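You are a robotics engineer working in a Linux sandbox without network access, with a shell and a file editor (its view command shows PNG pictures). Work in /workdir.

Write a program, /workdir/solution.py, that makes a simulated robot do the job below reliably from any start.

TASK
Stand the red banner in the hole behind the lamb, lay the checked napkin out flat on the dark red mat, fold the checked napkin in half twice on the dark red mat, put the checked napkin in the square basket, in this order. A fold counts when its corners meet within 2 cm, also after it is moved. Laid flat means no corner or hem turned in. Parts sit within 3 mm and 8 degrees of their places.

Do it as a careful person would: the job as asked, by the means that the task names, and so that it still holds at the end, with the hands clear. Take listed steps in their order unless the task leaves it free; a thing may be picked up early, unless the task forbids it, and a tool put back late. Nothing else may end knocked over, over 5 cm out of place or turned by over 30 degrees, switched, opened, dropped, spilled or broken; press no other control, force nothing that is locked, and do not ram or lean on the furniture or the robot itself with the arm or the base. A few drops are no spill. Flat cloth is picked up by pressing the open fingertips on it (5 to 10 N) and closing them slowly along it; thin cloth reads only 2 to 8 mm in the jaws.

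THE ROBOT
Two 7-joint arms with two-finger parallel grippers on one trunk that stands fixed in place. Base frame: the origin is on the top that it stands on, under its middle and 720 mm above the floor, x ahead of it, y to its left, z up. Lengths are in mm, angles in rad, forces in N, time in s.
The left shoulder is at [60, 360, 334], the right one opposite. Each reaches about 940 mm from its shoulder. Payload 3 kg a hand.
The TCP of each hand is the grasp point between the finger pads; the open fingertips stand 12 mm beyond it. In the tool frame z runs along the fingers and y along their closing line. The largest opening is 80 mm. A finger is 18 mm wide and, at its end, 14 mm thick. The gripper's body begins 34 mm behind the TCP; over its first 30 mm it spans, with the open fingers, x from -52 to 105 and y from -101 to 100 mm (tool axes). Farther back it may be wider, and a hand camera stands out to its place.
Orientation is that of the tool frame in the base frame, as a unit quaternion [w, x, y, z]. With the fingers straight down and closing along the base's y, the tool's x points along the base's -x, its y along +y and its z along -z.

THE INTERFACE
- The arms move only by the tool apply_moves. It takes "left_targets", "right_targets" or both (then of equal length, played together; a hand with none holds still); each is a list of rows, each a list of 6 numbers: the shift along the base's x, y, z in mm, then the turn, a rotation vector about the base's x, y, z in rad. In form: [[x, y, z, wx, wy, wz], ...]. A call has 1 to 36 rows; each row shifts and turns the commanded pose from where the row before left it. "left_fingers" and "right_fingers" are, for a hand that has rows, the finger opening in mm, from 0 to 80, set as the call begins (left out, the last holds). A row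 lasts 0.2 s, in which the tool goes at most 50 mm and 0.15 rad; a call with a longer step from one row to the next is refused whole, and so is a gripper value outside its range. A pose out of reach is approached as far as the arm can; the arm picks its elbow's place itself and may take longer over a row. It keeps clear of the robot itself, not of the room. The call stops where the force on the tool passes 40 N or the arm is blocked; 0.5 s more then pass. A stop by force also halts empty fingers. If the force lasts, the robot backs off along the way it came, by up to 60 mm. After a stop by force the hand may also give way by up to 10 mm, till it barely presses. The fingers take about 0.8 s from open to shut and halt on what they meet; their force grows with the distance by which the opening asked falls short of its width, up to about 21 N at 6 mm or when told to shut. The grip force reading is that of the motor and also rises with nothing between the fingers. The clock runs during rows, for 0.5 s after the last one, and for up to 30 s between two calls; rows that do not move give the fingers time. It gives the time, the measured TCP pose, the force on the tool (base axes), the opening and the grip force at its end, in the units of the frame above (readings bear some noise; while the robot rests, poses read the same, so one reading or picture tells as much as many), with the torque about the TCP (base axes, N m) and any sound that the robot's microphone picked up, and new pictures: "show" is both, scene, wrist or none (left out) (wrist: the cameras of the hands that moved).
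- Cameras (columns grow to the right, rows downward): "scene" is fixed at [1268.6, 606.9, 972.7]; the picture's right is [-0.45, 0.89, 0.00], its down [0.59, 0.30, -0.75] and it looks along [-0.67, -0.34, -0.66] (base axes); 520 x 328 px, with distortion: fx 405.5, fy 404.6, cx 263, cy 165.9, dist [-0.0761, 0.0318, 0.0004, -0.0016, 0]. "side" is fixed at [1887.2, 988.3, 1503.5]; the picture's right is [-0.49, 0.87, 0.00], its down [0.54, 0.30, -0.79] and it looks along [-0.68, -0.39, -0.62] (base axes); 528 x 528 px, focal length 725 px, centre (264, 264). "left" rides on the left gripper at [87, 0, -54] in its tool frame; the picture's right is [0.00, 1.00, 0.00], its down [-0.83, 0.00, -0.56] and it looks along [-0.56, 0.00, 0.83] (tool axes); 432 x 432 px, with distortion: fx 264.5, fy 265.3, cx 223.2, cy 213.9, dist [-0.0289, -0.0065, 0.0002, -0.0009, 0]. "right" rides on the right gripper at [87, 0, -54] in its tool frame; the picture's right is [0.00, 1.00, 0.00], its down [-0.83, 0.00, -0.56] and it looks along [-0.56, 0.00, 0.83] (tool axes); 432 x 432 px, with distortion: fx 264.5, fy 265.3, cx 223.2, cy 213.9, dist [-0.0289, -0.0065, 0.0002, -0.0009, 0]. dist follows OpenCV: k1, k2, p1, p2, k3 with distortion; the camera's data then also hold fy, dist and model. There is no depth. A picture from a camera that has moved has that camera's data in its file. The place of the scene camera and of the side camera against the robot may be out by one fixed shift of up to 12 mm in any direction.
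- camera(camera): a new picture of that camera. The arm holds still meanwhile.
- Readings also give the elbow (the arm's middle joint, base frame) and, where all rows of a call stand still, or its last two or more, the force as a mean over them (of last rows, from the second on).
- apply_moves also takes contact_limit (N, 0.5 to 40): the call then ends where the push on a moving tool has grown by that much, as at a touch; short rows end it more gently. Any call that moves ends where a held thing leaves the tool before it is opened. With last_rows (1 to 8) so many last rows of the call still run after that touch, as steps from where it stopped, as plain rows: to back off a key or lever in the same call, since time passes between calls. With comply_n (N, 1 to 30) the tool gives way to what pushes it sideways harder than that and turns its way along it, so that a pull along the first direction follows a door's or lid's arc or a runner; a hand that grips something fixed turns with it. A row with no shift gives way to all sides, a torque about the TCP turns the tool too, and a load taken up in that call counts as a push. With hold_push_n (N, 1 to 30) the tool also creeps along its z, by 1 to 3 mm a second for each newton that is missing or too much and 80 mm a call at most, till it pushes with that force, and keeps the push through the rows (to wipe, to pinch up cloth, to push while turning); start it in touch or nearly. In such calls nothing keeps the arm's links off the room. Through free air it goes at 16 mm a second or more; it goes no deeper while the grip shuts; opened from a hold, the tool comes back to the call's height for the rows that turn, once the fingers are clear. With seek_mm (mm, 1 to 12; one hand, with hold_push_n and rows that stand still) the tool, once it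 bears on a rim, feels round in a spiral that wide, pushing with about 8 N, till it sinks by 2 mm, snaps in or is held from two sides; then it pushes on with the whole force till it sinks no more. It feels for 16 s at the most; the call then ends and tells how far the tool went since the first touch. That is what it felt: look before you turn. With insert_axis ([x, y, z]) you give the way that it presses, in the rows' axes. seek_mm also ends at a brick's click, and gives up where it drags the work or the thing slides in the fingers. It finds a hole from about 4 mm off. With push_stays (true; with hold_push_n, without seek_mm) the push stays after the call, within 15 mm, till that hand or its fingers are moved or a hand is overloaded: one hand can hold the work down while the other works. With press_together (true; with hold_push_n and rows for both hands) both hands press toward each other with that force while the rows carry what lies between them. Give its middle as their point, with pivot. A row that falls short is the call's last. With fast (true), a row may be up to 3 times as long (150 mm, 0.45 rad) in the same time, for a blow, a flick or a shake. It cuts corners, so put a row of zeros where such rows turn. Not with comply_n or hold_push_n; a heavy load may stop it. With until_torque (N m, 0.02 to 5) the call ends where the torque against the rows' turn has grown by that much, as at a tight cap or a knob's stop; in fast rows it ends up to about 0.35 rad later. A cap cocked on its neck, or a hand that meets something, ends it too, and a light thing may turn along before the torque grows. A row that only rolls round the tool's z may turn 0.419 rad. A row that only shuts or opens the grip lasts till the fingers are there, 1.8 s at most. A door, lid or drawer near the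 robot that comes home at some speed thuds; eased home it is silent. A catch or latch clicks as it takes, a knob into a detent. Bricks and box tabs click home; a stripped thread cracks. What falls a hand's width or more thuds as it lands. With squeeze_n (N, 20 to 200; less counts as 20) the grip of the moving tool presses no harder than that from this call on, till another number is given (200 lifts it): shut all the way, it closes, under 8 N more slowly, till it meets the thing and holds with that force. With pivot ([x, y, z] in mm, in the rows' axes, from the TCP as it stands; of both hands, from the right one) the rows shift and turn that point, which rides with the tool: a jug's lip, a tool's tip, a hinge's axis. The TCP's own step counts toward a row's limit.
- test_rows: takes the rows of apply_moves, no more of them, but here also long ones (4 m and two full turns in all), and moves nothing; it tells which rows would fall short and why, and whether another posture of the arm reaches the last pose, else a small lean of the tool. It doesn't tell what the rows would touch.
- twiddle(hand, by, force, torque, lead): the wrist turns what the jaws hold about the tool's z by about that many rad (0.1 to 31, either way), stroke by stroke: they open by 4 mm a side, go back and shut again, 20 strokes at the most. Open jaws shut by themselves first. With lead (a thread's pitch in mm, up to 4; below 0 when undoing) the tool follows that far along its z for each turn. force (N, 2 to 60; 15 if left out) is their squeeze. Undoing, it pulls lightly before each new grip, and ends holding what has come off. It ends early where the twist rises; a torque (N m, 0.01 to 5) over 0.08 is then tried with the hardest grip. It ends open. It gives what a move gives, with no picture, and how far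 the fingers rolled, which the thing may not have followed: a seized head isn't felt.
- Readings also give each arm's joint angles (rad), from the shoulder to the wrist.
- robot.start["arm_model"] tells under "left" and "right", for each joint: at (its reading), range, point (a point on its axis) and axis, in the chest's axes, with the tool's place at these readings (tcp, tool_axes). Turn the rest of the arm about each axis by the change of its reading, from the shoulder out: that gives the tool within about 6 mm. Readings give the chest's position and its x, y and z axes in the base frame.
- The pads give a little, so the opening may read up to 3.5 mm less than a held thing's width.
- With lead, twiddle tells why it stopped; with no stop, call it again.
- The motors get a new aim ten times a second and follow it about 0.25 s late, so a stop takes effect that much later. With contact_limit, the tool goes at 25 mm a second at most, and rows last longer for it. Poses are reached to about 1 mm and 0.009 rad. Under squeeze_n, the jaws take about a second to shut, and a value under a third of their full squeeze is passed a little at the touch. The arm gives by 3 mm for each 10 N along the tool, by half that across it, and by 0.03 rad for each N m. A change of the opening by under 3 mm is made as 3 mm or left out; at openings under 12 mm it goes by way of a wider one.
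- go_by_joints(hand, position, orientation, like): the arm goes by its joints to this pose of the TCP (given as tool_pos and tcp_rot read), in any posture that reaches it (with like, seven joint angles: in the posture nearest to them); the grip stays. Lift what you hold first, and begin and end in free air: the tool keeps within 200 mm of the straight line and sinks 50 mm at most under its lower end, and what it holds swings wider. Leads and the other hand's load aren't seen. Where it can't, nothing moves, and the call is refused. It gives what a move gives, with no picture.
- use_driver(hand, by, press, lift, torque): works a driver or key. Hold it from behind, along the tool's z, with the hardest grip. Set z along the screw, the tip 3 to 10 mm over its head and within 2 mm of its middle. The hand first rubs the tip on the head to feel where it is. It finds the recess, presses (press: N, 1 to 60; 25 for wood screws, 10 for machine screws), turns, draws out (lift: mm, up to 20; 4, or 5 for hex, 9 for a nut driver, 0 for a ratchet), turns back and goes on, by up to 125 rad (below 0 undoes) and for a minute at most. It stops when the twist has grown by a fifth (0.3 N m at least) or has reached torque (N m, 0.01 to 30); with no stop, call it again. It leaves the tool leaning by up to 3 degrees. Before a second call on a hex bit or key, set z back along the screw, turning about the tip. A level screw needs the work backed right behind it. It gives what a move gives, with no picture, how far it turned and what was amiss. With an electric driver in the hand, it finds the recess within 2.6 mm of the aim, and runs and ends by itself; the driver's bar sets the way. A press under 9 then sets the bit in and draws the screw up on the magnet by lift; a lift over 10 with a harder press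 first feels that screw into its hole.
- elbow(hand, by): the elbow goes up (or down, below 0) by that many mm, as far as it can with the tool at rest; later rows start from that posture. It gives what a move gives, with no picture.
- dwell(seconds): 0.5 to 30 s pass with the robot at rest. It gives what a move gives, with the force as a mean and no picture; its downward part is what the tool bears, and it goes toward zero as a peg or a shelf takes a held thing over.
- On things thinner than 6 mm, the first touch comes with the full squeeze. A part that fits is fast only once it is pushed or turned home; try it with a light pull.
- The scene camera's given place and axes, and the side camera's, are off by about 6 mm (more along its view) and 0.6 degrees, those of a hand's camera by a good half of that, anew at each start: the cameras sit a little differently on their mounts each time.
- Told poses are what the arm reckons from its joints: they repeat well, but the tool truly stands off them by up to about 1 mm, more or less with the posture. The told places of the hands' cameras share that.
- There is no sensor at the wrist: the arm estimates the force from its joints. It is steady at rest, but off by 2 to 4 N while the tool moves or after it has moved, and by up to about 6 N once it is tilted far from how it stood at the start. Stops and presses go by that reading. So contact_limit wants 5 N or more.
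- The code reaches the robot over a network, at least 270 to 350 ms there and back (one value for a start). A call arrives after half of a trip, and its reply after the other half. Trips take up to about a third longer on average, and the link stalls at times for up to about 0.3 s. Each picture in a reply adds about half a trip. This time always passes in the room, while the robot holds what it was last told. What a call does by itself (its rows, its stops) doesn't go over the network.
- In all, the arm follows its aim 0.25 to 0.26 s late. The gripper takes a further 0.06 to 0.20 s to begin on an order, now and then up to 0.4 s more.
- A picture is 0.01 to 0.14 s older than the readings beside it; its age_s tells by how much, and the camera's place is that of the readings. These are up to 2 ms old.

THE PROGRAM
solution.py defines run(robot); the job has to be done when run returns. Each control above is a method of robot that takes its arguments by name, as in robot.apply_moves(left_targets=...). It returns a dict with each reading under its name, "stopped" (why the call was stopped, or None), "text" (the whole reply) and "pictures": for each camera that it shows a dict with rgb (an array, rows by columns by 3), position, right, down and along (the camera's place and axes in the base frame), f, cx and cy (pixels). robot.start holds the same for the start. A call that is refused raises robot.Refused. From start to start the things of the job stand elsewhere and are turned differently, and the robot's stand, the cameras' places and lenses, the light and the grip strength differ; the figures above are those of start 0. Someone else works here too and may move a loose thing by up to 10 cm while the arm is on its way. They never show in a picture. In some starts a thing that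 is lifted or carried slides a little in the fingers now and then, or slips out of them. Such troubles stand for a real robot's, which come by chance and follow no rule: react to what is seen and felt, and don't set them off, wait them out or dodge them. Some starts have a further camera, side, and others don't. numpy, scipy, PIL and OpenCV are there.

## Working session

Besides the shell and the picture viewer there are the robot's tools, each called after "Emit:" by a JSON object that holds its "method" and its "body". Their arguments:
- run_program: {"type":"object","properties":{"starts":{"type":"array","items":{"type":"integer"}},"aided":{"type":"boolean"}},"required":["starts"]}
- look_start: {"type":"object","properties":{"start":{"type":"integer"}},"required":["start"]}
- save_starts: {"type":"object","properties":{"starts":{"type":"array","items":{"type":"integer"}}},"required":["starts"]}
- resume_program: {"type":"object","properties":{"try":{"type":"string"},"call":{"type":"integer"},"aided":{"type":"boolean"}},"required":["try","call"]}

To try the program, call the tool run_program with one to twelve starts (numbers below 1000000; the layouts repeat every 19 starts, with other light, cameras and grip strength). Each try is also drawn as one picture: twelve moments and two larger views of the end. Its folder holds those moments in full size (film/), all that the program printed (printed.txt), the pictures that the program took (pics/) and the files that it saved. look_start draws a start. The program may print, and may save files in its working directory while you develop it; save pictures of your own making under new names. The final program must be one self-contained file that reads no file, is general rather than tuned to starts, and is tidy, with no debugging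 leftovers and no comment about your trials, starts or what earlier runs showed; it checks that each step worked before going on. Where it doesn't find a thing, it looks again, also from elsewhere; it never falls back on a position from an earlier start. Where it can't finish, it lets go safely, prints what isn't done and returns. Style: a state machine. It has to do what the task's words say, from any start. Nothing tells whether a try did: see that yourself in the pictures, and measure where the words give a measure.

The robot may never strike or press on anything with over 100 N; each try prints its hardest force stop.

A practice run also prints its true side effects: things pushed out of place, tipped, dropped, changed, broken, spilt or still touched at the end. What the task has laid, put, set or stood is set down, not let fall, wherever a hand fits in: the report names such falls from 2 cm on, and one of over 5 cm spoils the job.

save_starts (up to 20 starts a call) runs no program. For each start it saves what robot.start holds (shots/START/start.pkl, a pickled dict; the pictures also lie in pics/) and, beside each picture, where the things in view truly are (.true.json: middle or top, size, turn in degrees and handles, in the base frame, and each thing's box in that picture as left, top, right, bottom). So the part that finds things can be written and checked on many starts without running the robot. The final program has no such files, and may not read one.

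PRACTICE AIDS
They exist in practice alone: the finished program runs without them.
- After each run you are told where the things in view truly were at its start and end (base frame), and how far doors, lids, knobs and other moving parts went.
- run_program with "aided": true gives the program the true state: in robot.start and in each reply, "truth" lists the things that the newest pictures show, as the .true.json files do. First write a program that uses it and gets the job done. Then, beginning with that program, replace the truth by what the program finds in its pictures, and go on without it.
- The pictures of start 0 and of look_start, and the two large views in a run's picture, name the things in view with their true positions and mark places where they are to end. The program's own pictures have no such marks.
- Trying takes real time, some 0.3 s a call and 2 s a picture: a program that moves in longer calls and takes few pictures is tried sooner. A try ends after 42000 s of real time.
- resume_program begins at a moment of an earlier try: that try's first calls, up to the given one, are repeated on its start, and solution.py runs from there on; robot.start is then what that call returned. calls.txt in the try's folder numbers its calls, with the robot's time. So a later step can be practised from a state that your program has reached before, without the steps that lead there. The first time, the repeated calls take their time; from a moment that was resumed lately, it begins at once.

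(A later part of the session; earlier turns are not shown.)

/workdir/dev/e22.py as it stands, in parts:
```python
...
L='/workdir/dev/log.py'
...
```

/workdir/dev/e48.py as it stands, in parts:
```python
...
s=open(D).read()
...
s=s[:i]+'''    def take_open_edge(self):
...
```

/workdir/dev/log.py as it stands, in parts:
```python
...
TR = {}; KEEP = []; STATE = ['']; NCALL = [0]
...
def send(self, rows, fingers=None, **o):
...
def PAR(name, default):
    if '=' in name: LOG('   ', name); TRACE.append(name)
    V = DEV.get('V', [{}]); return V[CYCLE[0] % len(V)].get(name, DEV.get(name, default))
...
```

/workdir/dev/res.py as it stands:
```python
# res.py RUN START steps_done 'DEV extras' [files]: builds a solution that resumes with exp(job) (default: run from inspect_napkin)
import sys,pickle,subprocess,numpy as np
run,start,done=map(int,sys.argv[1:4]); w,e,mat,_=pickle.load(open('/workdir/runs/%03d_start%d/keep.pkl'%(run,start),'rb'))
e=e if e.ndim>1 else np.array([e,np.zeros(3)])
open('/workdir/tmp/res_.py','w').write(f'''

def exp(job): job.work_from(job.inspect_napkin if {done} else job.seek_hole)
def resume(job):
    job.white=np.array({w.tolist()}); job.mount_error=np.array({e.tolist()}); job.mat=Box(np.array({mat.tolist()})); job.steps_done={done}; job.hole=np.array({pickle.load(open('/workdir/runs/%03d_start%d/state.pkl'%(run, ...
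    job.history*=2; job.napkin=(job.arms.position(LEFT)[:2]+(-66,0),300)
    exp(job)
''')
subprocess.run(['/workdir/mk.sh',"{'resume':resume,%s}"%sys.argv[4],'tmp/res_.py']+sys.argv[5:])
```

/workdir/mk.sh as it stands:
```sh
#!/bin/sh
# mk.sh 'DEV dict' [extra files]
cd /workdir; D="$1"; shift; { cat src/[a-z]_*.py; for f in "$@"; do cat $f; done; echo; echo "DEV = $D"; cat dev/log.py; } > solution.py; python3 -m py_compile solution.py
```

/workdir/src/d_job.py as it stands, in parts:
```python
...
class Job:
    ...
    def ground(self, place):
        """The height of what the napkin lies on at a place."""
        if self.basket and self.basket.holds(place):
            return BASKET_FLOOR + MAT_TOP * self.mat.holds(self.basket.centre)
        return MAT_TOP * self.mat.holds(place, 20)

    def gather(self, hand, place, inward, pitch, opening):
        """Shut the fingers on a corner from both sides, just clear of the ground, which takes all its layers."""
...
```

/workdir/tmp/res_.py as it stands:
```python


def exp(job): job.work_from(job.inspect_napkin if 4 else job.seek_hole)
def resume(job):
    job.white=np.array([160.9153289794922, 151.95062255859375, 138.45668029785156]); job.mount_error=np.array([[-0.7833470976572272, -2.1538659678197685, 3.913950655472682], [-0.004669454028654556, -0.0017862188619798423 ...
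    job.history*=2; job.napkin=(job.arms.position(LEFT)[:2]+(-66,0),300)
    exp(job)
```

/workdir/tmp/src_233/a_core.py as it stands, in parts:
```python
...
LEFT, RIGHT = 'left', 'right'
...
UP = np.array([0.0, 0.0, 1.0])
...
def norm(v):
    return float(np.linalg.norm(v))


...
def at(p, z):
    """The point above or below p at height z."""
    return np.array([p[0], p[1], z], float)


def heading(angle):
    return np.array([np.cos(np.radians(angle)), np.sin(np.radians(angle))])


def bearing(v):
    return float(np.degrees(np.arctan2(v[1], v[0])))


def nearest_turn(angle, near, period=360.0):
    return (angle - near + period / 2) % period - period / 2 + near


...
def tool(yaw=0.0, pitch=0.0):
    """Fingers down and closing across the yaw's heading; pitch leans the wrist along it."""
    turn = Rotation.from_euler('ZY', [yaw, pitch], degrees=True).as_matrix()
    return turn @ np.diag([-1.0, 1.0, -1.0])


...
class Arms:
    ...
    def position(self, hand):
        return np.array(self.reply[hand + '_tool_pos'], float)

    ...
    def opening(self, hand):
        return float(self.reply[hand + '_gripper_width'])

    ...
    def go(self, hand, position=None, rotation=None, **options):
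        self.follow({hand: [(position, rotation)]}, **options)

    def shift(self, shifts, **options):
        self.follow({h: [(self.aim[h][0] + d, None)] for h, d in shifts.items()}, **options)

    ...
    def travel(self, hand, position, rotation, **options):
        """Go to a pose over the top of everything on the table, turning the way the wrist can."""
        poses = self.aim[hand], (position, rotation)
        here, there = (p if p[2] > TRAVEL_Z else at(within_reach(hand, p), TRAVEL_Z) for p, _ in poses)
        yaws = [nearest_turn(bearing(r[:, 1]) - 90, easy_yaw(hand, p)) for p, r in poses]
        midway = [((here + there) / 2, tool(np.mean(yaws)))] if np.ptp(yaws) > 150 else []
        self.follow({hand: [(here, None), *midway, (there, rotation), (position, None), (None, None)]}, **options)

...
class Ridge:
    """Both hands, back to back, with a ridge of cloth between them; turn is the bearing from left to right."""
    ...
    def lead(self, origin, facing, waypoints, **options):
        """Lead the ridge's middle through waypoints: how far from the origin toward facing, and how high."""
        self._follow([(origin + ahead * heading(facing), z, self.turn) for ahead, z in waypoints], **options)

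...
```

```bash
cd /workdir && cat > dev/x77.py <<'EOF'

def say(job, tag):
    job.arms.send({LEFT: [np.zeros(6)] * 1, RIGHT: [np.zeros(6)]}, show='both'); Q = job.arms.reply
    print(tag, job.arms.opening(LEFT), Q['left_wrist_force'], Q['right_wrist_force'], (np.array(TR['checked napkin']['own_corners']) - job.arms.position(LEFT)).round().astype(int).tolist())
def exp(job):
    self = job; arms = job.arms; say(job, 'hang')
    t = TR['square basket']; d = arms.position(RIGHT) - arms.position(LEFT)
    centre, facing, floor = np.array(t['centre'][:2]), nearest_turn(t['yaw'], 45, 90), 9
    ridge = Ridge(arms, norm(d) - 2 + PAR('wide', 5), facing - 90, -20, splay=25)
    ridge.lead(centre, facing, [(75, 205)], step=12); say(job, 'over')
    ridge.lead(centre, facing, [(80, 175), (80, 175), (70, 155), (20, 125)], step=[12, 12, 8, 8]); say(job, 'mid')
    ridge.lead(centre, facing, [(-32, 85), (-57, 45), (-62, floor + 18)], step=[8, 8, 3]); say(job, 'down')
EOF
python3 dev/res.py 233 452 4 "" dev/x77.py; cat > dev/tn.py <<'EOF'
import glob,re,sys,numpy as np
for d in sorted(glob.glob('/workdir/runs/*_start*')):
    n=int(d.split('/')[-1][:3])
    if not int(sys.argv[1])<=n<=int(sys.argv[2]): continue
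    try: L=open(d+'/log.txt').read()
    except: continue
    i=L.find('== take_open_edge'); j=L.find('== check_corners',i)
    if i<0: continue
    out=[]
    for l in L[i:j].split('\n'):
        a=re.findall(r'([lr]) (\[[^\]]*\]) F(\[[^\]]*\]) w([\d.]+)',l)
        if len(a)==2:
            p=np.subtract(eval(a[1][1]),eval(a[0][1])); u=p/np.linalg.norm(p)
            out.append('%.0f:%.1f'%(np.linalg.norm(p),np.subtract(eval(a[0][2]),eval(a[1][2]))@u/2))
    q=re.findall(r'nap (Q\d+)',L[j:]); s=re.findall(r'share (\S+) box (\[[^\]]*\])',L[j:])
    print(d[-12:].replace('_start',':'),*out,q[:1],*s[0])
EOF
python3 dev/tn.py 208 233 | tr -s ' '
```

```text
208:400 122:0.0 123:-0.3 127:1.0 128:-0.7 ['Q17'] 0.209 [161. 146.]
208:401 121:-1.0 121:-1.0 126:-0.3 125:-0.3 ['Q11'] 0.227 [153. 154.]
208:402 124:-2.1 124:0.4 129:1.4 129:1.4 ['Q8'] 0.243 [157. 162.]
208:403 127:-0.3 127:-0.0 132:1.4 133:2.1 ['Q8'] 0.219 [145. 156.]
208:404 134:0.3 134:1.7 140:1.8 139:0.4 ['Q15'] 0.219 [154. 152.]
208:405 127:-0.8 127:-0.4 132:-1.1 133:-0.7 ['Q31'] 0.245 [156. 155.]
208:406 120:0.4 121:1.3 126:2.5 127:1.8 ['Q18'] 0.226 [156. 157.]
208:407 123:-1.1 124:0.0 129:2.1 129:2.9 ['Q12'] 0.222 [158. 146.]
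208:408 124:0.4 123:0.6 128:-0.4 128:0.7 ['Q9'] 0.240 [156. 155.]
208:409 131:0.4 131:1.9 137:1.7 137:2.5 ['Q12'] 0.230 [153. 157.]
208:410 124:-0.0 123:0.3 129:2.1 129:3.2 ['Q14'] 0.210 [153. 148.]
208:411 134:1.0 134:0.0 139:2.1 139:2.5 ['Q19'] 0.235 [154. 156.]
218:412 126:0.3 126:0.3 131:0.7 131:0.4 ['Q16'] 0.236 [155. 152.]
218:413 122:-0.7 122:0.1 128:-0.7 127:-0.3 ['Q12'] 0.232 [157. 155.]
218:414 133:0.4 132:-0.4 137:-0.4 136:-0.7 ['Q31'] 0.221 [152. 152.]
218:415 130:1.4 129:1.0 135:-0.0 135:-0.4 ['Q18'] 0.243 [155. 160.]
218:416 129:0.4 129:2.5 136:0.4 136:-0.3 ['Q15'] 0.245 [159. 157.]
218:417 124:0.0 124:-0.7 128:1.4 128:-0.4 ['Q6'] 0.241 [157. 157.]
218:418 128:1.7 128:1.0 133:2.8 132:1.7 ['Q12'] 0.230 [147. 155.]
218:419 127:0.0 126:0.4 131:1.4 131:1.8 ['Q10'] 0.224 [154. 151.]
218:420 124:0.7 124:0.7 128:0.0 128:0.4 ['Q11'] 0.228 [154. 151.]
218:421 127:1.1 126:-0.3 131:0.7 131:1.4 ['Q12'] 0.228 [153. 151.]
218:424 125:1.4 126:3.2 130:0.7 131:1.0 ['Q15'] 0.224 [154. 151.]
218:427 116:1.1 115:0.4 120:0.7 120:0.7 ['Q13'] 0.222 [153. 151.]
222:428 130:0.6 130:-0.1 135:1.4 136:1.0 ['Q14'] 0.240 [148. 158.]
222:429 133:-0.0 133:-1.8 139:-2.1 139:-0.7 ['Q12'] 0.229 [158. 156.]
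222:430 124:-0.7 124:0.0 129:0.0 129:-0.4 ['Q11'] 0.228 [155. 150.]
222:431 125:-0.4 126:-0.4 130:2.5 130:2.1 ['Q18'] 0.224 [156. 155.]
222:432 130:-0.4 130:0.0 136:2.1 136:1.4 ['Q30'] 0.218 [147. 157.]
222:433 129:-1.1 129:-0.4 133:1.4 133:-0.7 ['Q9'] 0.223 [152. 157.]
222:434 124:0.3 124:-0.5 129:1.4 129:1.8 ['Q8'] 0.235 [149. 154.]
222:435 121:-1.0 122:0.5 127:-0.3 126:0.8 ['Q23'] 0.223 [152. 156.]
222:436 123:1.4 124:1.1 129:2.5 128:2.1 ['Q14'] 0.232 [156. 153.]
222:437 121:0.6 121:0.3 125:0.3 125:1.0 ['Q17'] 0.243 [158. 154.]
222:443 127:0.3 126:0.3 131:0.3 130:0.7 ['Q11'] 0.229 [151. 153.]
222:446 130:2.0 130:1.7 135:1.5 135:0.7 ['Q11'] 0.243 [155. 158.]
223:428 121:0.7 120:0.3 126:0.0 126:0.4 ['Q13'] 0.235 [158. 157.]
223:429 135:-0.0 134:-1.4 138:-0.0 137:1.5 ['Q10'] 0.235 [150. 155.]
223:430 124:-0.7 124:-1.8 129:-0.7 129:-1.1 ['Q5'] 0.223 [156. 151.]
223:431 127:-0.7 127:-0.7 132:0.0 132:-0.7 ['Q24'] 0.220 [152. 149.]
223:432 122:-0.0 122:-0.3 128:0.7 127:0.7 ['Q22'] 0.228 [152. 153.]
223:433 135:1.4 135:1.4 138:4.2 138:3.9 ['Q10'] 0.233 [157. 150.]
223:434 120:0.8 119:-0.7 124:1.4 124:2.5 ['Q13'] 0.227 [153. 157.]
223:435 129:-0.3 129:0.0 135:-0.4 135:0.0 ['Q36'] 0.234 [153. 157.]
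223:436 128:2.0 129:1.7 133:1.0 134:1.4 ['Q11'] 0.235 [151. 160.]
223:437 123:-0.0 123:0.3 128:1.1 128:1.7 ['Q9'] 0.242 [156. 157.]
223:443 123:0.3 123:0.1 129:0.4 128:1.1 ['Q8'] 0.237 [154. 157.]
223:446 130:0.8 130:0.3 135:2.8 135:1.8 ['Q11'] 0.239 [153. 154.]
233:447 124:0.3 124:-0.0 129:1.4 128:0.4 ['Q13'] 0.235 [154. 154.]
233:448 112:0.4 112:-0.6 117:-0.3 117:-0.0 ['Q15'] 0.236 [154. 155.]
233:449 124:-1.1 124:-1.1 128:0.4 127:-0.7 ['Q13'] 0.242 [149. 157.]
233:450 120:-0.3 120:0.4 126:1.1 126:2.2 ['Q17'] 0.223 [153. 150.]
233:451 119:-1.0 119:0.7 125:0.3 124:1.4 ['Q17'] 0.226 [158. 147.]
233:452 121:0.3 122:1.1 126:3.9 126:2.5 [] 0.286 [188. 173.]
233:453 123:-0.7 123:-0.7 128:0.3 128:-1.0 ['Q11'] 0.239 [155. 154.]
233:457 132:0.4 132:0.7 136:0.0 135:-0.7 ['Q13'] 0.248 [155. 156.]
233:458 131:0.0 131:0.3 136:1.1 137:0.8 ['Q13'] 0.232 [158. 150.]
233:461 120:-0.6 121:1.2 126:1.4 125:1.4 ['Q16'] 0.223 [152. 150.]
233:462 123:-0.7 122:0.1 127:-0.4 126:-0.7 ['Q13'] 0.235 [152. 153.]
233:465 129:1.2 129:0.1 134:0.3 134:1.4 ['Q11'] 0.241 [156. 153.]
```

Emit:
{"method": "resume_program", "body": {"try": "233_start452", "call": 139, "aided": true}}

```text
start 452: the program ran to its end; ended at 458 s after 7 calls; force stops 0; side effects: napkin basket was pushed out of place; checked napkin is still touched; picture: runs/235_start452/film.png
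truly, at the start (base frame, mm): plaster lamb middle [286.0, 211.0, 40.0], turned -159.0 degrees; easter banner middle [460.0, 209.0, 73.0], turned -105.0 degrees; checked napkin middle [599.0, 322.0, 11.0], its own corners [[504.0, 440.0, 1.0], [507.0, 224.0, 1.0], [690.0, 192.0, 1.0], [683.0, 427.0, 1.0]], 48% lying open; dark red mat top [432.0, -155.0, 4.0], turned -90.0 degrees; square basket top [361.0, 413.0, 5.0], turned -90.0 degrees; square basket middle [361.0, 413.0, 15.0], turned -90.0 degrees; dark red mat middle [432.0, -155.0, 2.0], turned -90.0 degrees; banner block middle [467.0, 235.0, 12.0], turned -105.0 degrees
truly, at the end (base frame, mm): plaster lamb middle [286.0, 211.0, 40.0], turned -159.0 degrees; easter banner middle [352.0, 215.0, 71.0], turned -25.0 degrees; checked napkin middle [619.0, 35.0, 22.0], its own corners [[560.0, 107.0, 10.0], [531.0, 21.0, 20.0], [524.0, 23.0, 12.0], [552.0, 25.0, 10.0]], 27% lying open; square basket top [615.0, 16.0, 9.0], turned -139.0 degrees; square basket middle [615.0, 16.0, 19.0], turned -139.0 degrees; dark red mat middle [432.0, -155.0, 2.0], turned -90.0 degrees; banner block middle [467.0, 235.0, 12.0], turned -105.0 degrees
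hang 2.3 [0.7, -1.4, -1.1] [0.4, 0.4, -0.5] [[-66, 2, -200], [3, -1, -7], [-3, 2, -15], [4, -1, -11]]
over 2.3 [3.0, -2.4, -0.7] [-2.6, 0.7, 1.2] [[-68, -3, -195], [3, -1, -7], [-4, 1, -16], [4, -2, -11]]
mid 2.3 [3.4, -1.6, -0.2] [-2.4, 2.2, 1.1] [[-29, 32, -115], [2, -1, -8], [-4, 1, -16], [3, -1, -12]]
down 2.3 [2.6, -2.4, -0.1] [-0.6, 2.9, 1.9] [[32, 85, -17], [3, -1, -7], [-4, 1, -15], [24, 3, -17]]
t=457 real 83
```

```bash
cd /workdir && cat > dev/x78.py <<'EOF'

def say(job, tag):
    job.arms.send({LEFT: [np.zeros(6)] * 1, RIGHT: [np.zeros(6)]}, show='both'); Q = job.arms.reply
    print(tag, job.arms.opening(LEFT), Q['left_wrist_force'], (np.array(TR['checked napkin']['own_corners']) - job.arms.position(LEFT)).round().astype(int).tolist())
def exp(job):
    self = job; arms = job.arms; facing = 41.0
    left, right = np.array([365.0, -124.5]), np.array([441.9, -223.0])
    arms.shift({LEFT: 4 * UP}, step=2)
    arms.go(LEFT, at(left, self.ground(left) + 20), tool(facing - 75, -23)); say(job, 'turned')
    arms.travel(RIGHT, at(right + 40 * heading(facing - 90), 90), tool(facing + 45, -12))
    self.gather(RIGHT, right, facing + 45, -12, 56); say(job, 'right')
    arms.shift({RIGHT: 4 * UP})
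    ridge = Ridge(arms, norm(right - left) - 5, bearing(right - left), -20, splay=25)
    ridge.lead((left + right) / 2, facing, [(0, 26), (0, 34)], step=5); say(job, '34')
    ridge.lead((left + right) / 2, facing, [(20, 90)], step=12); say(job, '90')
    ridge.lead((left + right) / 2, facing, [(80, 160), (140, 205)], step=12); say(job, '205')
EOF
python3 dev/res.py 233 452 4 "" dev/x78.py
```

```text
(no output)
```

Emit:
{"method": "resume_program", "body": {"try": "233_start452", "call": 130, "aided": true}}

```text
start 452: the program ran to its end; ended at 446 s after 15 calls; force stops 0; side effects: napkin basket was pushed out of place; checked napkin is still touched; picture: runs/236_start452/film.png
truly, at the start (base frame, mm): plaster lamb middle [286.0, 211.0, 40.0], turned -159.0 degrees; easter banner middle [460.0, 209.0, 73.0], turned -105.0 degrees; checked napkin middle [599.0, 322.0, 11.0], its own corners [[504.0, 440.0, 1.0], [507.0, 224.0, 1.0], [690.0, 192.0, 1.0], [683.0, 427.0, 1.0]], 48% lying open; dark red mat top [432.0, -155.0, 4.0], turned -90.0 degrees; square basket top [361.0, 413.0, 5.0], turned -90.0 degrees; square basket middle [361.0, 413.0, 15.0], turned -90.0 degrees; dark red mat middle [432.0, -155.0, 2.0], turned -90.0 degrees; banner block middle [467.0, 235.0, 12.0], turned -105.0 degrees
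truly, at the end (base frame, mm): plaster lamb middle [286.0, 211.0, 40.0], turned -159.0 degrees; easter banner middle [352.0, 215.0, 71.0], turned -25.0 degrees; checked napkin middle [506.0, -59.0, 124.0], its own corners [[398.0, -36.0, 5.0], [475.0, -35.0, 198.0], [468.0, -33.0, 190.0], [476.0, -36.0, 194.0]], 16% lying open; dark red mat top [432.0, -155.0, 4.0], turned -90.0 degrees; square basket top [615.0, 16.0, 9.0], turned -139.0 degrees; dark red mat middle [432.0, -155.0, 2.0], turned -90.0 degrees; square basket middle [615.0, 16.0, 19.0], turned -139.0 degrees; banner block middle [467.0, 235.0, 12.0], turned -105.0 degrees
turned 2.3 [1.1, -0.6, -1.3] [[3, -2, -16], [3, -1, -8], [-3, 2, -16], [4, -2, -12]]
right 2.3 [1.8, -1.2, -1.3] [[3, -2, -16], [3, -1, -8], [-3, 2, -16], [4, -2, -12]]
34 2.3 [0.5, 0.1, -0.8] [[3, -1, -16], [3, 0, -7], [-4, 2, -16], [3, -1, -12]]
90 2.3 [1.5, -1.1, -1.3] [[-44, -8, -85], [2, 0, -7], [-4, 2, -16], [3, -2, -12]]
205 2.3 [0.0, -1.5, -1.7] [[-74, -2, -200], [3, -1, -7], [-4, 1, -15], [3, -2, -11]]
t=446 real 101
```

```bash
cd /workdir && python3 - <<'EOF'
import glob
from PIL import Image
d='runs/236_start452/pics/'
L=sorted(glob.glob(d+'*_left.png')); R=sorted(glob.glob(d+'*_right.png')); S=sorted(glob.glob(d+'*_scene.png'))
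n=len(L); W=300
m=Image.new('RGB',(W*n,W*3))
for i in range(n):
    m.paste(Image.open(L[i]).resize((W,W)),(W*i,0)); m.paste(Image.open(R[i]).resize((W,W)),(W*i,W)); m.paste(Image.open(S[i]).crop((110,120,240,250)).resize((W,W),Image.BICUBIC),(W*i,2*W))
m.save('tmp/m.png')
EOF
```

```text
(no output)
```

View /workdir/tmp/m.png

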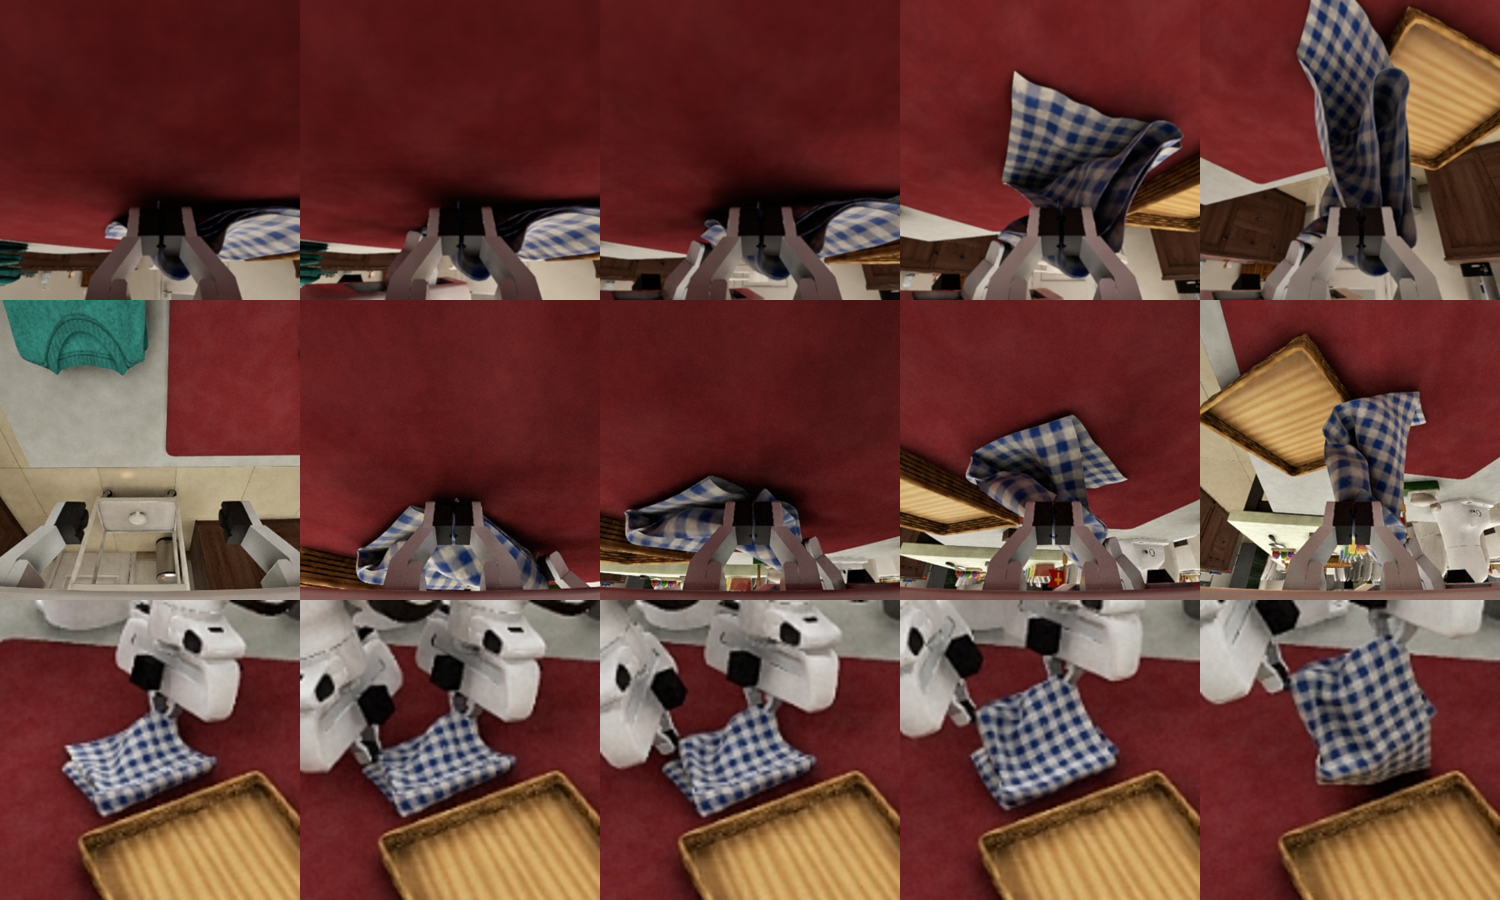

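```bash
cd /workdir && sed -i "s/np.array(\[441.9, -223.0\])/np.array([441.9, -223.0]) + PAR('f', 9) * heading(facing) + PAR('s', 2) * heading(facing + 90)/; s/facing + 45, -12, 56)/facing + 45, -12, PAR('w', 70))/" dev/x78.py && python3 dev/res.py 233 452 4 "" dev/x78.py && cat > dev/m78.py <<'EOF'
import glob,sys
from PIL import Image
d=sorted(glob.glob('/workdir/runs/*'))[-1]+'/pics/'
L=sorted(glob.glob(d+'*_left.png')); R=sorted(glob.glob(d+'*_right.png')); S=sorted(glob.glob(d+'*_scene.png'))
K=[2,3,4]; W=250
m=Image.new('RGB',(W*3,W*3))
for k,i in enumerate(K):
    m.paste(Image.open(L[i]).resize((W,W)),(W*k,0)); m.paste(Image.open(R[i]).resize((W,W)),(W*k,W)); m.paste(Image.open(S[i]).crop((110,120,240,250)).resize((W,W),Image.BICUBIC),(W*k,2*W))
m.save('/workdir/tmp/m.png')
EOF
```

```text
(no output)
```

Emit:
{"method": "resume_program", "body": {"try": "233_start452", "call": 130, "aided": true}}

```text
start 452: the program ran to its end; ended at 450 s after 15 calls; force stops 0; side effects: napkin basket was pushed out of place; checked napkin is still touched; picture: runs/237_start452/film.png
truly, at the start (base frame, mm): plaster lamb middle [286.0, 211.0, 40.0], turned -159.0 degrees; easter banner middle [460.0, 209.0, 73.0], turned -105.0 degrees; checked napkin middle [599.0, 322.0, 11.0], its own corners [[504.0, 440.0, 1.0], [507.0, 224.0, 1.0], [690.0, 192.0, 1.0], [683.0, 427.0, 1.0]], 48% lying open; dark red mat top [432.0, -155.0, 4.0], turned -90.0 degrees; square basket top [361.0, 413.0, 5.0], turned -90.0 degrees; square basket middle [361.0, 413.0, 15.0], turned -90.0 degrees; dark red mat middle [432.0, -155.0, 2.0], turned -90.0 degrees; banner block middle [467.0, 235.0, 12.0], turned -105.0 degrees
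truly, at the end (base frame, mm): plaster lamb middle [286.0, 211.0, 40.0], turned -159.0 degrees; easter banner middle [352.0, 215.0, 71.0], turned -25.0 degrees; checked napkin middle [542.0, -69.0, 158.0], its own corners [[483.0, -133.0, 83.0], [475.0, -35.0, 198.0], [468.0, -33.0, 190.0], [523.0, -106.0, 95.0]], 14% lying open; dark red mat top [432.0, -155.0, 4.0], turned -90.0 degrees; square basket top [615.0, 16.0, 9.0], turned -139.0 degrees; dark red mat middle [432.0, -155.0, 2.0], turned -90.0 degrees; square basket middle [615.0, 16.0, 19.0], turned -139.0 degrees; banner block middle [467.0, 235.0, 12.0], turned -105.0 degrees
turned 2.3 [1.2, -0.5, -1.2] [[3, -2, -16], [3, -1, -8], [-3, 2, -16], [4, -2, -12]]
right 2.3 [2.4, -2.9, -1.5] [[4, -3, -17], [3, -1, -8], [-2, 2, -16], [4, -2, -12]]
34 2.3 [1.1, -0.5, -1.9] [[2, -1, -16], [3, 0, -7], [-4, 2, -15], [4, -1, -11]]
90 2.3 [0.5, -1.0, -1.0] [[-19, -46, -84], [3, 0, -7], [-4, 2, -15], [4, -60, -81]]
205 2.3 [0.9, -0.2, -0.1] [[10, -98, -123], [2, -1, -8], [-5, 1, -16], [50, -71, -111]]
t=450 real 110
```

```bash
cd /workdir && python3 dev/m78.py
```

```text
(no output)
```

View /workdir/tmp/m.png

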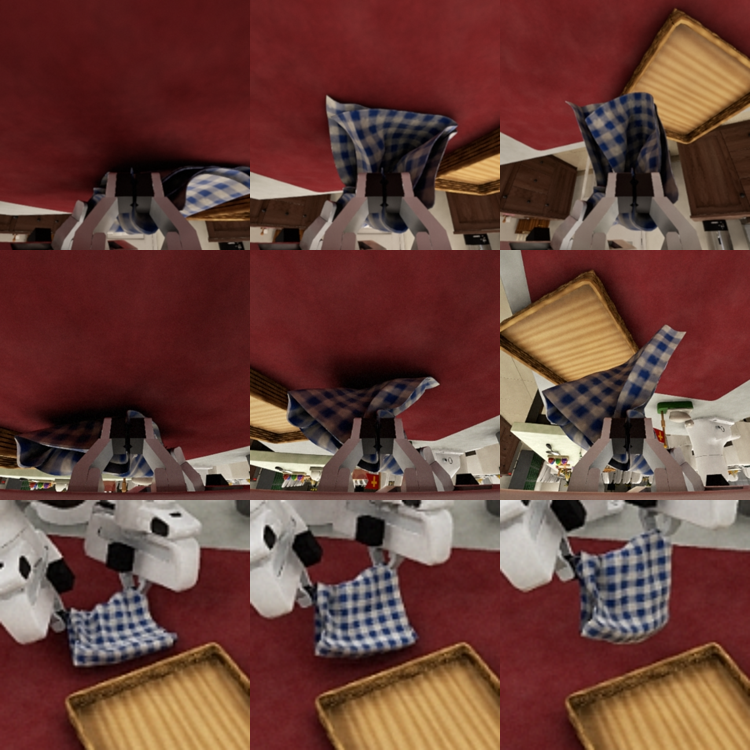

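```bash
cd /workdir && cat > dev/np.py <<'EOF'
import glob,re,sys,numpy as np
pat=r'nap Q(\d+) c1=(\S+) top(\d+) rel3,2,1 (\S+)'
R=[]
for d in sorted(glob.glob('/workdir/runs/*_start*')):
    n=int(d.split('/')[-1][:3])
    if not int(sys.argv[1])<=n<=int(sys.argv[2]) or n in (181,224,225,226,230): continue
    try: L=open(d+'/log.txt').read()
    except: continue
    i=L.find('== nip_corners'); j=L.find('== check_corners',i)
    if i<0 or j<0: continue
    b=re.findall(pat,L[:i]); a=re.findall(pat,L[j:])
    c=re.findall(r'l (\[[^\]]*\]) F(\[[^\]]*\]) w([\d.]+)',L[i:j])
    if not(a and b) or len(c)<4: continue
    R.append((int(a[0][0]),d[-12:].replace('_start',':'),b[-1][0],b[-1][3],'w',c[2][2],'z',eval(c[2][0])[2],eval(c[3][0])[2],'F',eval(c[2][1])[2],'w',c[3][2],'->',a[0][0],a[0][3]))
for r in sorted(R):
    if r[0]>=16 or int(r[2])>=30: print(*r[1:])
print(len(R),np.percentile([int(r[2]) for r in R],(5,50,95)))
EOF
python3 dev/np.py 179 233; grep "nap Q" runs/233_start458/log.txt; ls runs/233_start458/pics/*.png | sed -n 22,34p
```

```text
222:443 30 (-11,-19,0)(-20,-23,1)(-14,-24,7) w 68.8 z 17.4 17.3 F 1 w 2.3 -> 10 (-1,-8,2)(-3,-7,5)(-4,-8,5)
182:394 32 (-8,-18,0)(-19,-26,0)(-13,-25,3) w 68.0 z 17.5 17.5 F 2 w 2.0 -> 11 (-4,-9,0)(-4,-9,1)(-6,-10,3)
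233:447 32 (-8,-15,0)(-20,-25,2)(-14,-21,3) w 69.9 z 16.9 17.0 F 1 w 3.0 -> 11 (-1,-5,-4)(-4,-10,-4)(-4,-8,-2)
232:435 31 (-11,-11,0)(-15,-22,1)(-12,-28,8) w 62.5 z 17.3 17.3 F 2 w 2.0 -> 14 (-9,-2,-6)(-7,-7,-5)(-6,-13,-5)
223:435 30 (-7,-10,0)(-16,-21,2)(-6,-23,19) w 65.0 z 17.2 17.2 F 1 w 2.0 -> 15 (-4,-1,-2)(-3,-4,-3)(-4,-7,12)
182:392 30 (-10,-7,0)(-21,-22,0)(-15,-19,2) w 66.1 z 17.7 17.7 F 1 w 2.2 -> 16 (-3,-1,1)(-5,-8,6)(-8,-6,13)
218:415 24 (-8,-11,0)(-11,-22,1)(-6,-18,3) w 58.9 z 17.1 17.2 F -1 w 2.2 -> 16 (-4,-4,-7)(-3,-14,-8)(-4,-7,-4)
222:437 24 (-9,-13,0)(-14,-18,0)(-11,-21,8) w 63.9 z 17.2 17.2 F 4 w 1.9 -> 16 (-4,-3,2)(-4,-8,13)(-5,-5,15)
179:366 18 (-8,-16,0)(-14,-11,0)(-8,-15,2) w 60.0 z 17.3 17.3 F 1 w 2.8 -> 17 (-2,-9,-9)(-8,-2,-4)(-6,-2,6)
222:431 23 (-7,-14,0)(-16,-16,1)(-12,-15,4) w 67.9 z 17.8 18.0 F -2 w 2.7 -> 17 (-5,-9,0)(-9,-1,5)(-12,2,12)
182:390 23 (-5,-5,0)(-16,-17,3)(-6,-15,14) w 64.8 z 18.0 18.0 F 2 w 2.4 -> 18 (-5,-4,-5)(-8,-6,4)(-3,-4,13)
208:411 23 (-6,-13,0)(-12,-19,2)(-6,-22,4) w 61.8 z 18.4 18.0 F 1 w 1.6 -> 18 (-2,-12,1)(-3,-10,12)(-4,-13,12)
179:368 22 (-4,-8,0)(-9,-15,2)(0,-16,16) w 59.8 z 17.7 17.8 F 1 w 2.1 -> 19 (-2,-2,2)(-4,-7,11)(0,-7,18)
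223:432 21 (-8,-17,0)(-17,-13,0)(-12,-15,3) w 63.5 z 17.1 17.3 F 0 w 2.2 -> 19 (0,-6,-7)(-6,3,-5)(-1,4,10)
208:400 29 (-8,-12,0)(-12,-25,2)(-7,-25,14) w 61.9 z 17.2 17.2 F 0 w 1.7 -> 20 (-4,-6,-6)(-6,-18,-7)(-5,-15,-7)
233:458 33 (-10,-11,0)(-21,-26,0)(-16,-28,2) w 68.0 z 17.6 16.9 F 2 w 2.3 -> 21 (-4,-4,-3)(-11,-18,-4)(-10,-18,-1)
222:435 18 (-8,-8,0)(-14,-11,0)(-11,-11,8) w 62.0 z 17.4 17.5 F 0 w 2.0 -> 23 (-4,-4,-5)(-9,-1,-4)(-8,-4,18)
223:431 25 (-8,-15,0)(-13,-16,0)(-5,-21,14) w 62.0 z 17.3 17.4 F 2 w 2.3 -> 24 (-2,-6,1)(-4,-8,-1)(-4,-12,21)
218:414 32 (-4,-11,1)(-11,-21,2)(-2,-23,22) w 57.8 z 17.3 17.4 F 2 w 1.9 -> 43 (-1,-3,1)(-2,-12,2)(5,-23,36)
84 [18.   24.   30.85]
      nap Q33 c1=358,-135,7 top26 rel3,2,1 (-10,-11,0)(-21,-26,0)(-16,-28,2)
      nap Q21 c1=358,-138,8 top26 rel3,2,1 (-4,-4,-3)(-11,-18,-4)(-10,-18,-1)
      nap Q24 c1=357,-147,9 top27 rel3,2,1 (-6,-8,-3)(-11,-21,-7)(-10,-20,-3)
      nap Q13 c1=487,25,12 top37 rel3,2,1 (-8,-4,7)(-6,-10,3)(-8,-10,2)
      nap Q15 c1=283,334,7 top31 rel3,2,1 (-9,-1,5)(-10,-10,2)(-12,-10,1)
runs/233_start458/pics/069_left.png
runs/233_start458/pics/086_left.png
runs/233_start458/pics/103_left.png
runs/233_start458/pics/121_left.png
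runs/233_start458/pics/122_left.png
runs/233_start458/pics/130_left.png
runs/233_start458/pics/131_left.png
runs/233_start458/pics/132_left.png
runs/233_start458/pics/140_left.png
runs/233_start458/pics/141_left.png
runs/233_start458/pics/142_left.png
runs/233_start458/pics/144_left.png
runs/233_start458/pics/154_left.png
```

```bash
cd /workdir && ls && ls src dev | head -200 && wc -l src/*.py && cat mk.sh
```

```text
__pycache__
dev
mk.sh
pics
runs
shots
solution.py
src
start0
tmp
dev:
all2.py
b2.py
base.py
bias.py
bias2.py
bl.py
c2.py
c3.py
cam.py
cc.py
cs.py
cu.py
cu2.py
cv.py
cz.py
e1.py
e10.py
e11.py
e12.py
e13.py
e14.py
e15.py
e16.py
e17.py
e18.py
e19.py
e2.py
e20.py
e21.py
e22.py
e23.py
e24.py
e25.py
e26.py
e27.py
e28.py
e29.py
e3.py
e30.py
e31.py
e32.py
e33.py
e34.py
e35.py
e36.py
e37.py
e38.py
e39.py
e4.py
e40.py
e41.py
e42.py
e43.py
e44.py
e45.py
e46.py
e47.py
e48.py
e49.py
e5.py
e50.py
e51.py
e52.py
e53.py
e54.py
e6.py
e7.py
e8.py
e9.py
ed.py
ev.py
f1.py
f2.py
film.py
fl.py
fm.py
fs.py
fv.py
fz.py
gv.py
hf.py
hv.py
iv.py
ivs.sh
jj.py
k.py
kin.py
l2.sh
lg.sh
lib.py
ln.py
log.py
lr.py
lr2.py
ls.py
m71.py
m72.py
m78.py
mont.py
nips.py
np.py
nv.py
pf.py
pg.py
ph.py
ph2.py
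pk.py
pp.py
pz.py
qg.py
qv.py
res.py
rp.py
sc.py
seq.py
sets.py
sg.py
st.py
summ.py
sv.py
t1.py
t10.py
t11.py
t12.py
t13.py
t14.py
t15.py
t16.py
t17.py
t18.py
t2.py
t3.py
t4.py
t5.py
t6.py
t7.py
t8.py
t9.py
tb.sh
tk.py
tn.py
tr.py
tw.py
unused.py
wp.py
wr.py
ws.sh
wv.py
wz.py
x.py
x1.py
x10.py
x11.py
x12.py
x13.py
x14.py
x15.py
x16.py
x17.py
x18.py
x19.py
x2.py
x20.py
x21.py
x22.py
x23.py
x24.py
x25.py
x26.py
x27.py
x28.py
x29.py
x3.py
x30.py
x31.py
x32.py
x33.py
x34.py
x35.py
x36.py
x37.py
x38.py
x39.py
x4.py
x40.py
x41.py
x42.py
x43.py
x44.py
x45.py
x46.py
x47.py
x48.py
x49.py
x5.py
x50.py
x51.py
x52.py
x53.py
  270 src/a_core.py
  352 src/b_vision.py
  175 src/c_cloth.py
  659 src/d_job.py
 1456 total
#!/bin/sh
# mk.sh 'DEV dict' [extra files]
cd /workdir; D="$1"; shift; { cat src/[a-z]_*.py; for f in "$@"; do cat $f; done; echo; echo "DEV = $D"; cat dev/log.py; } > solution.py; python3 -m py_compile solution.py
```

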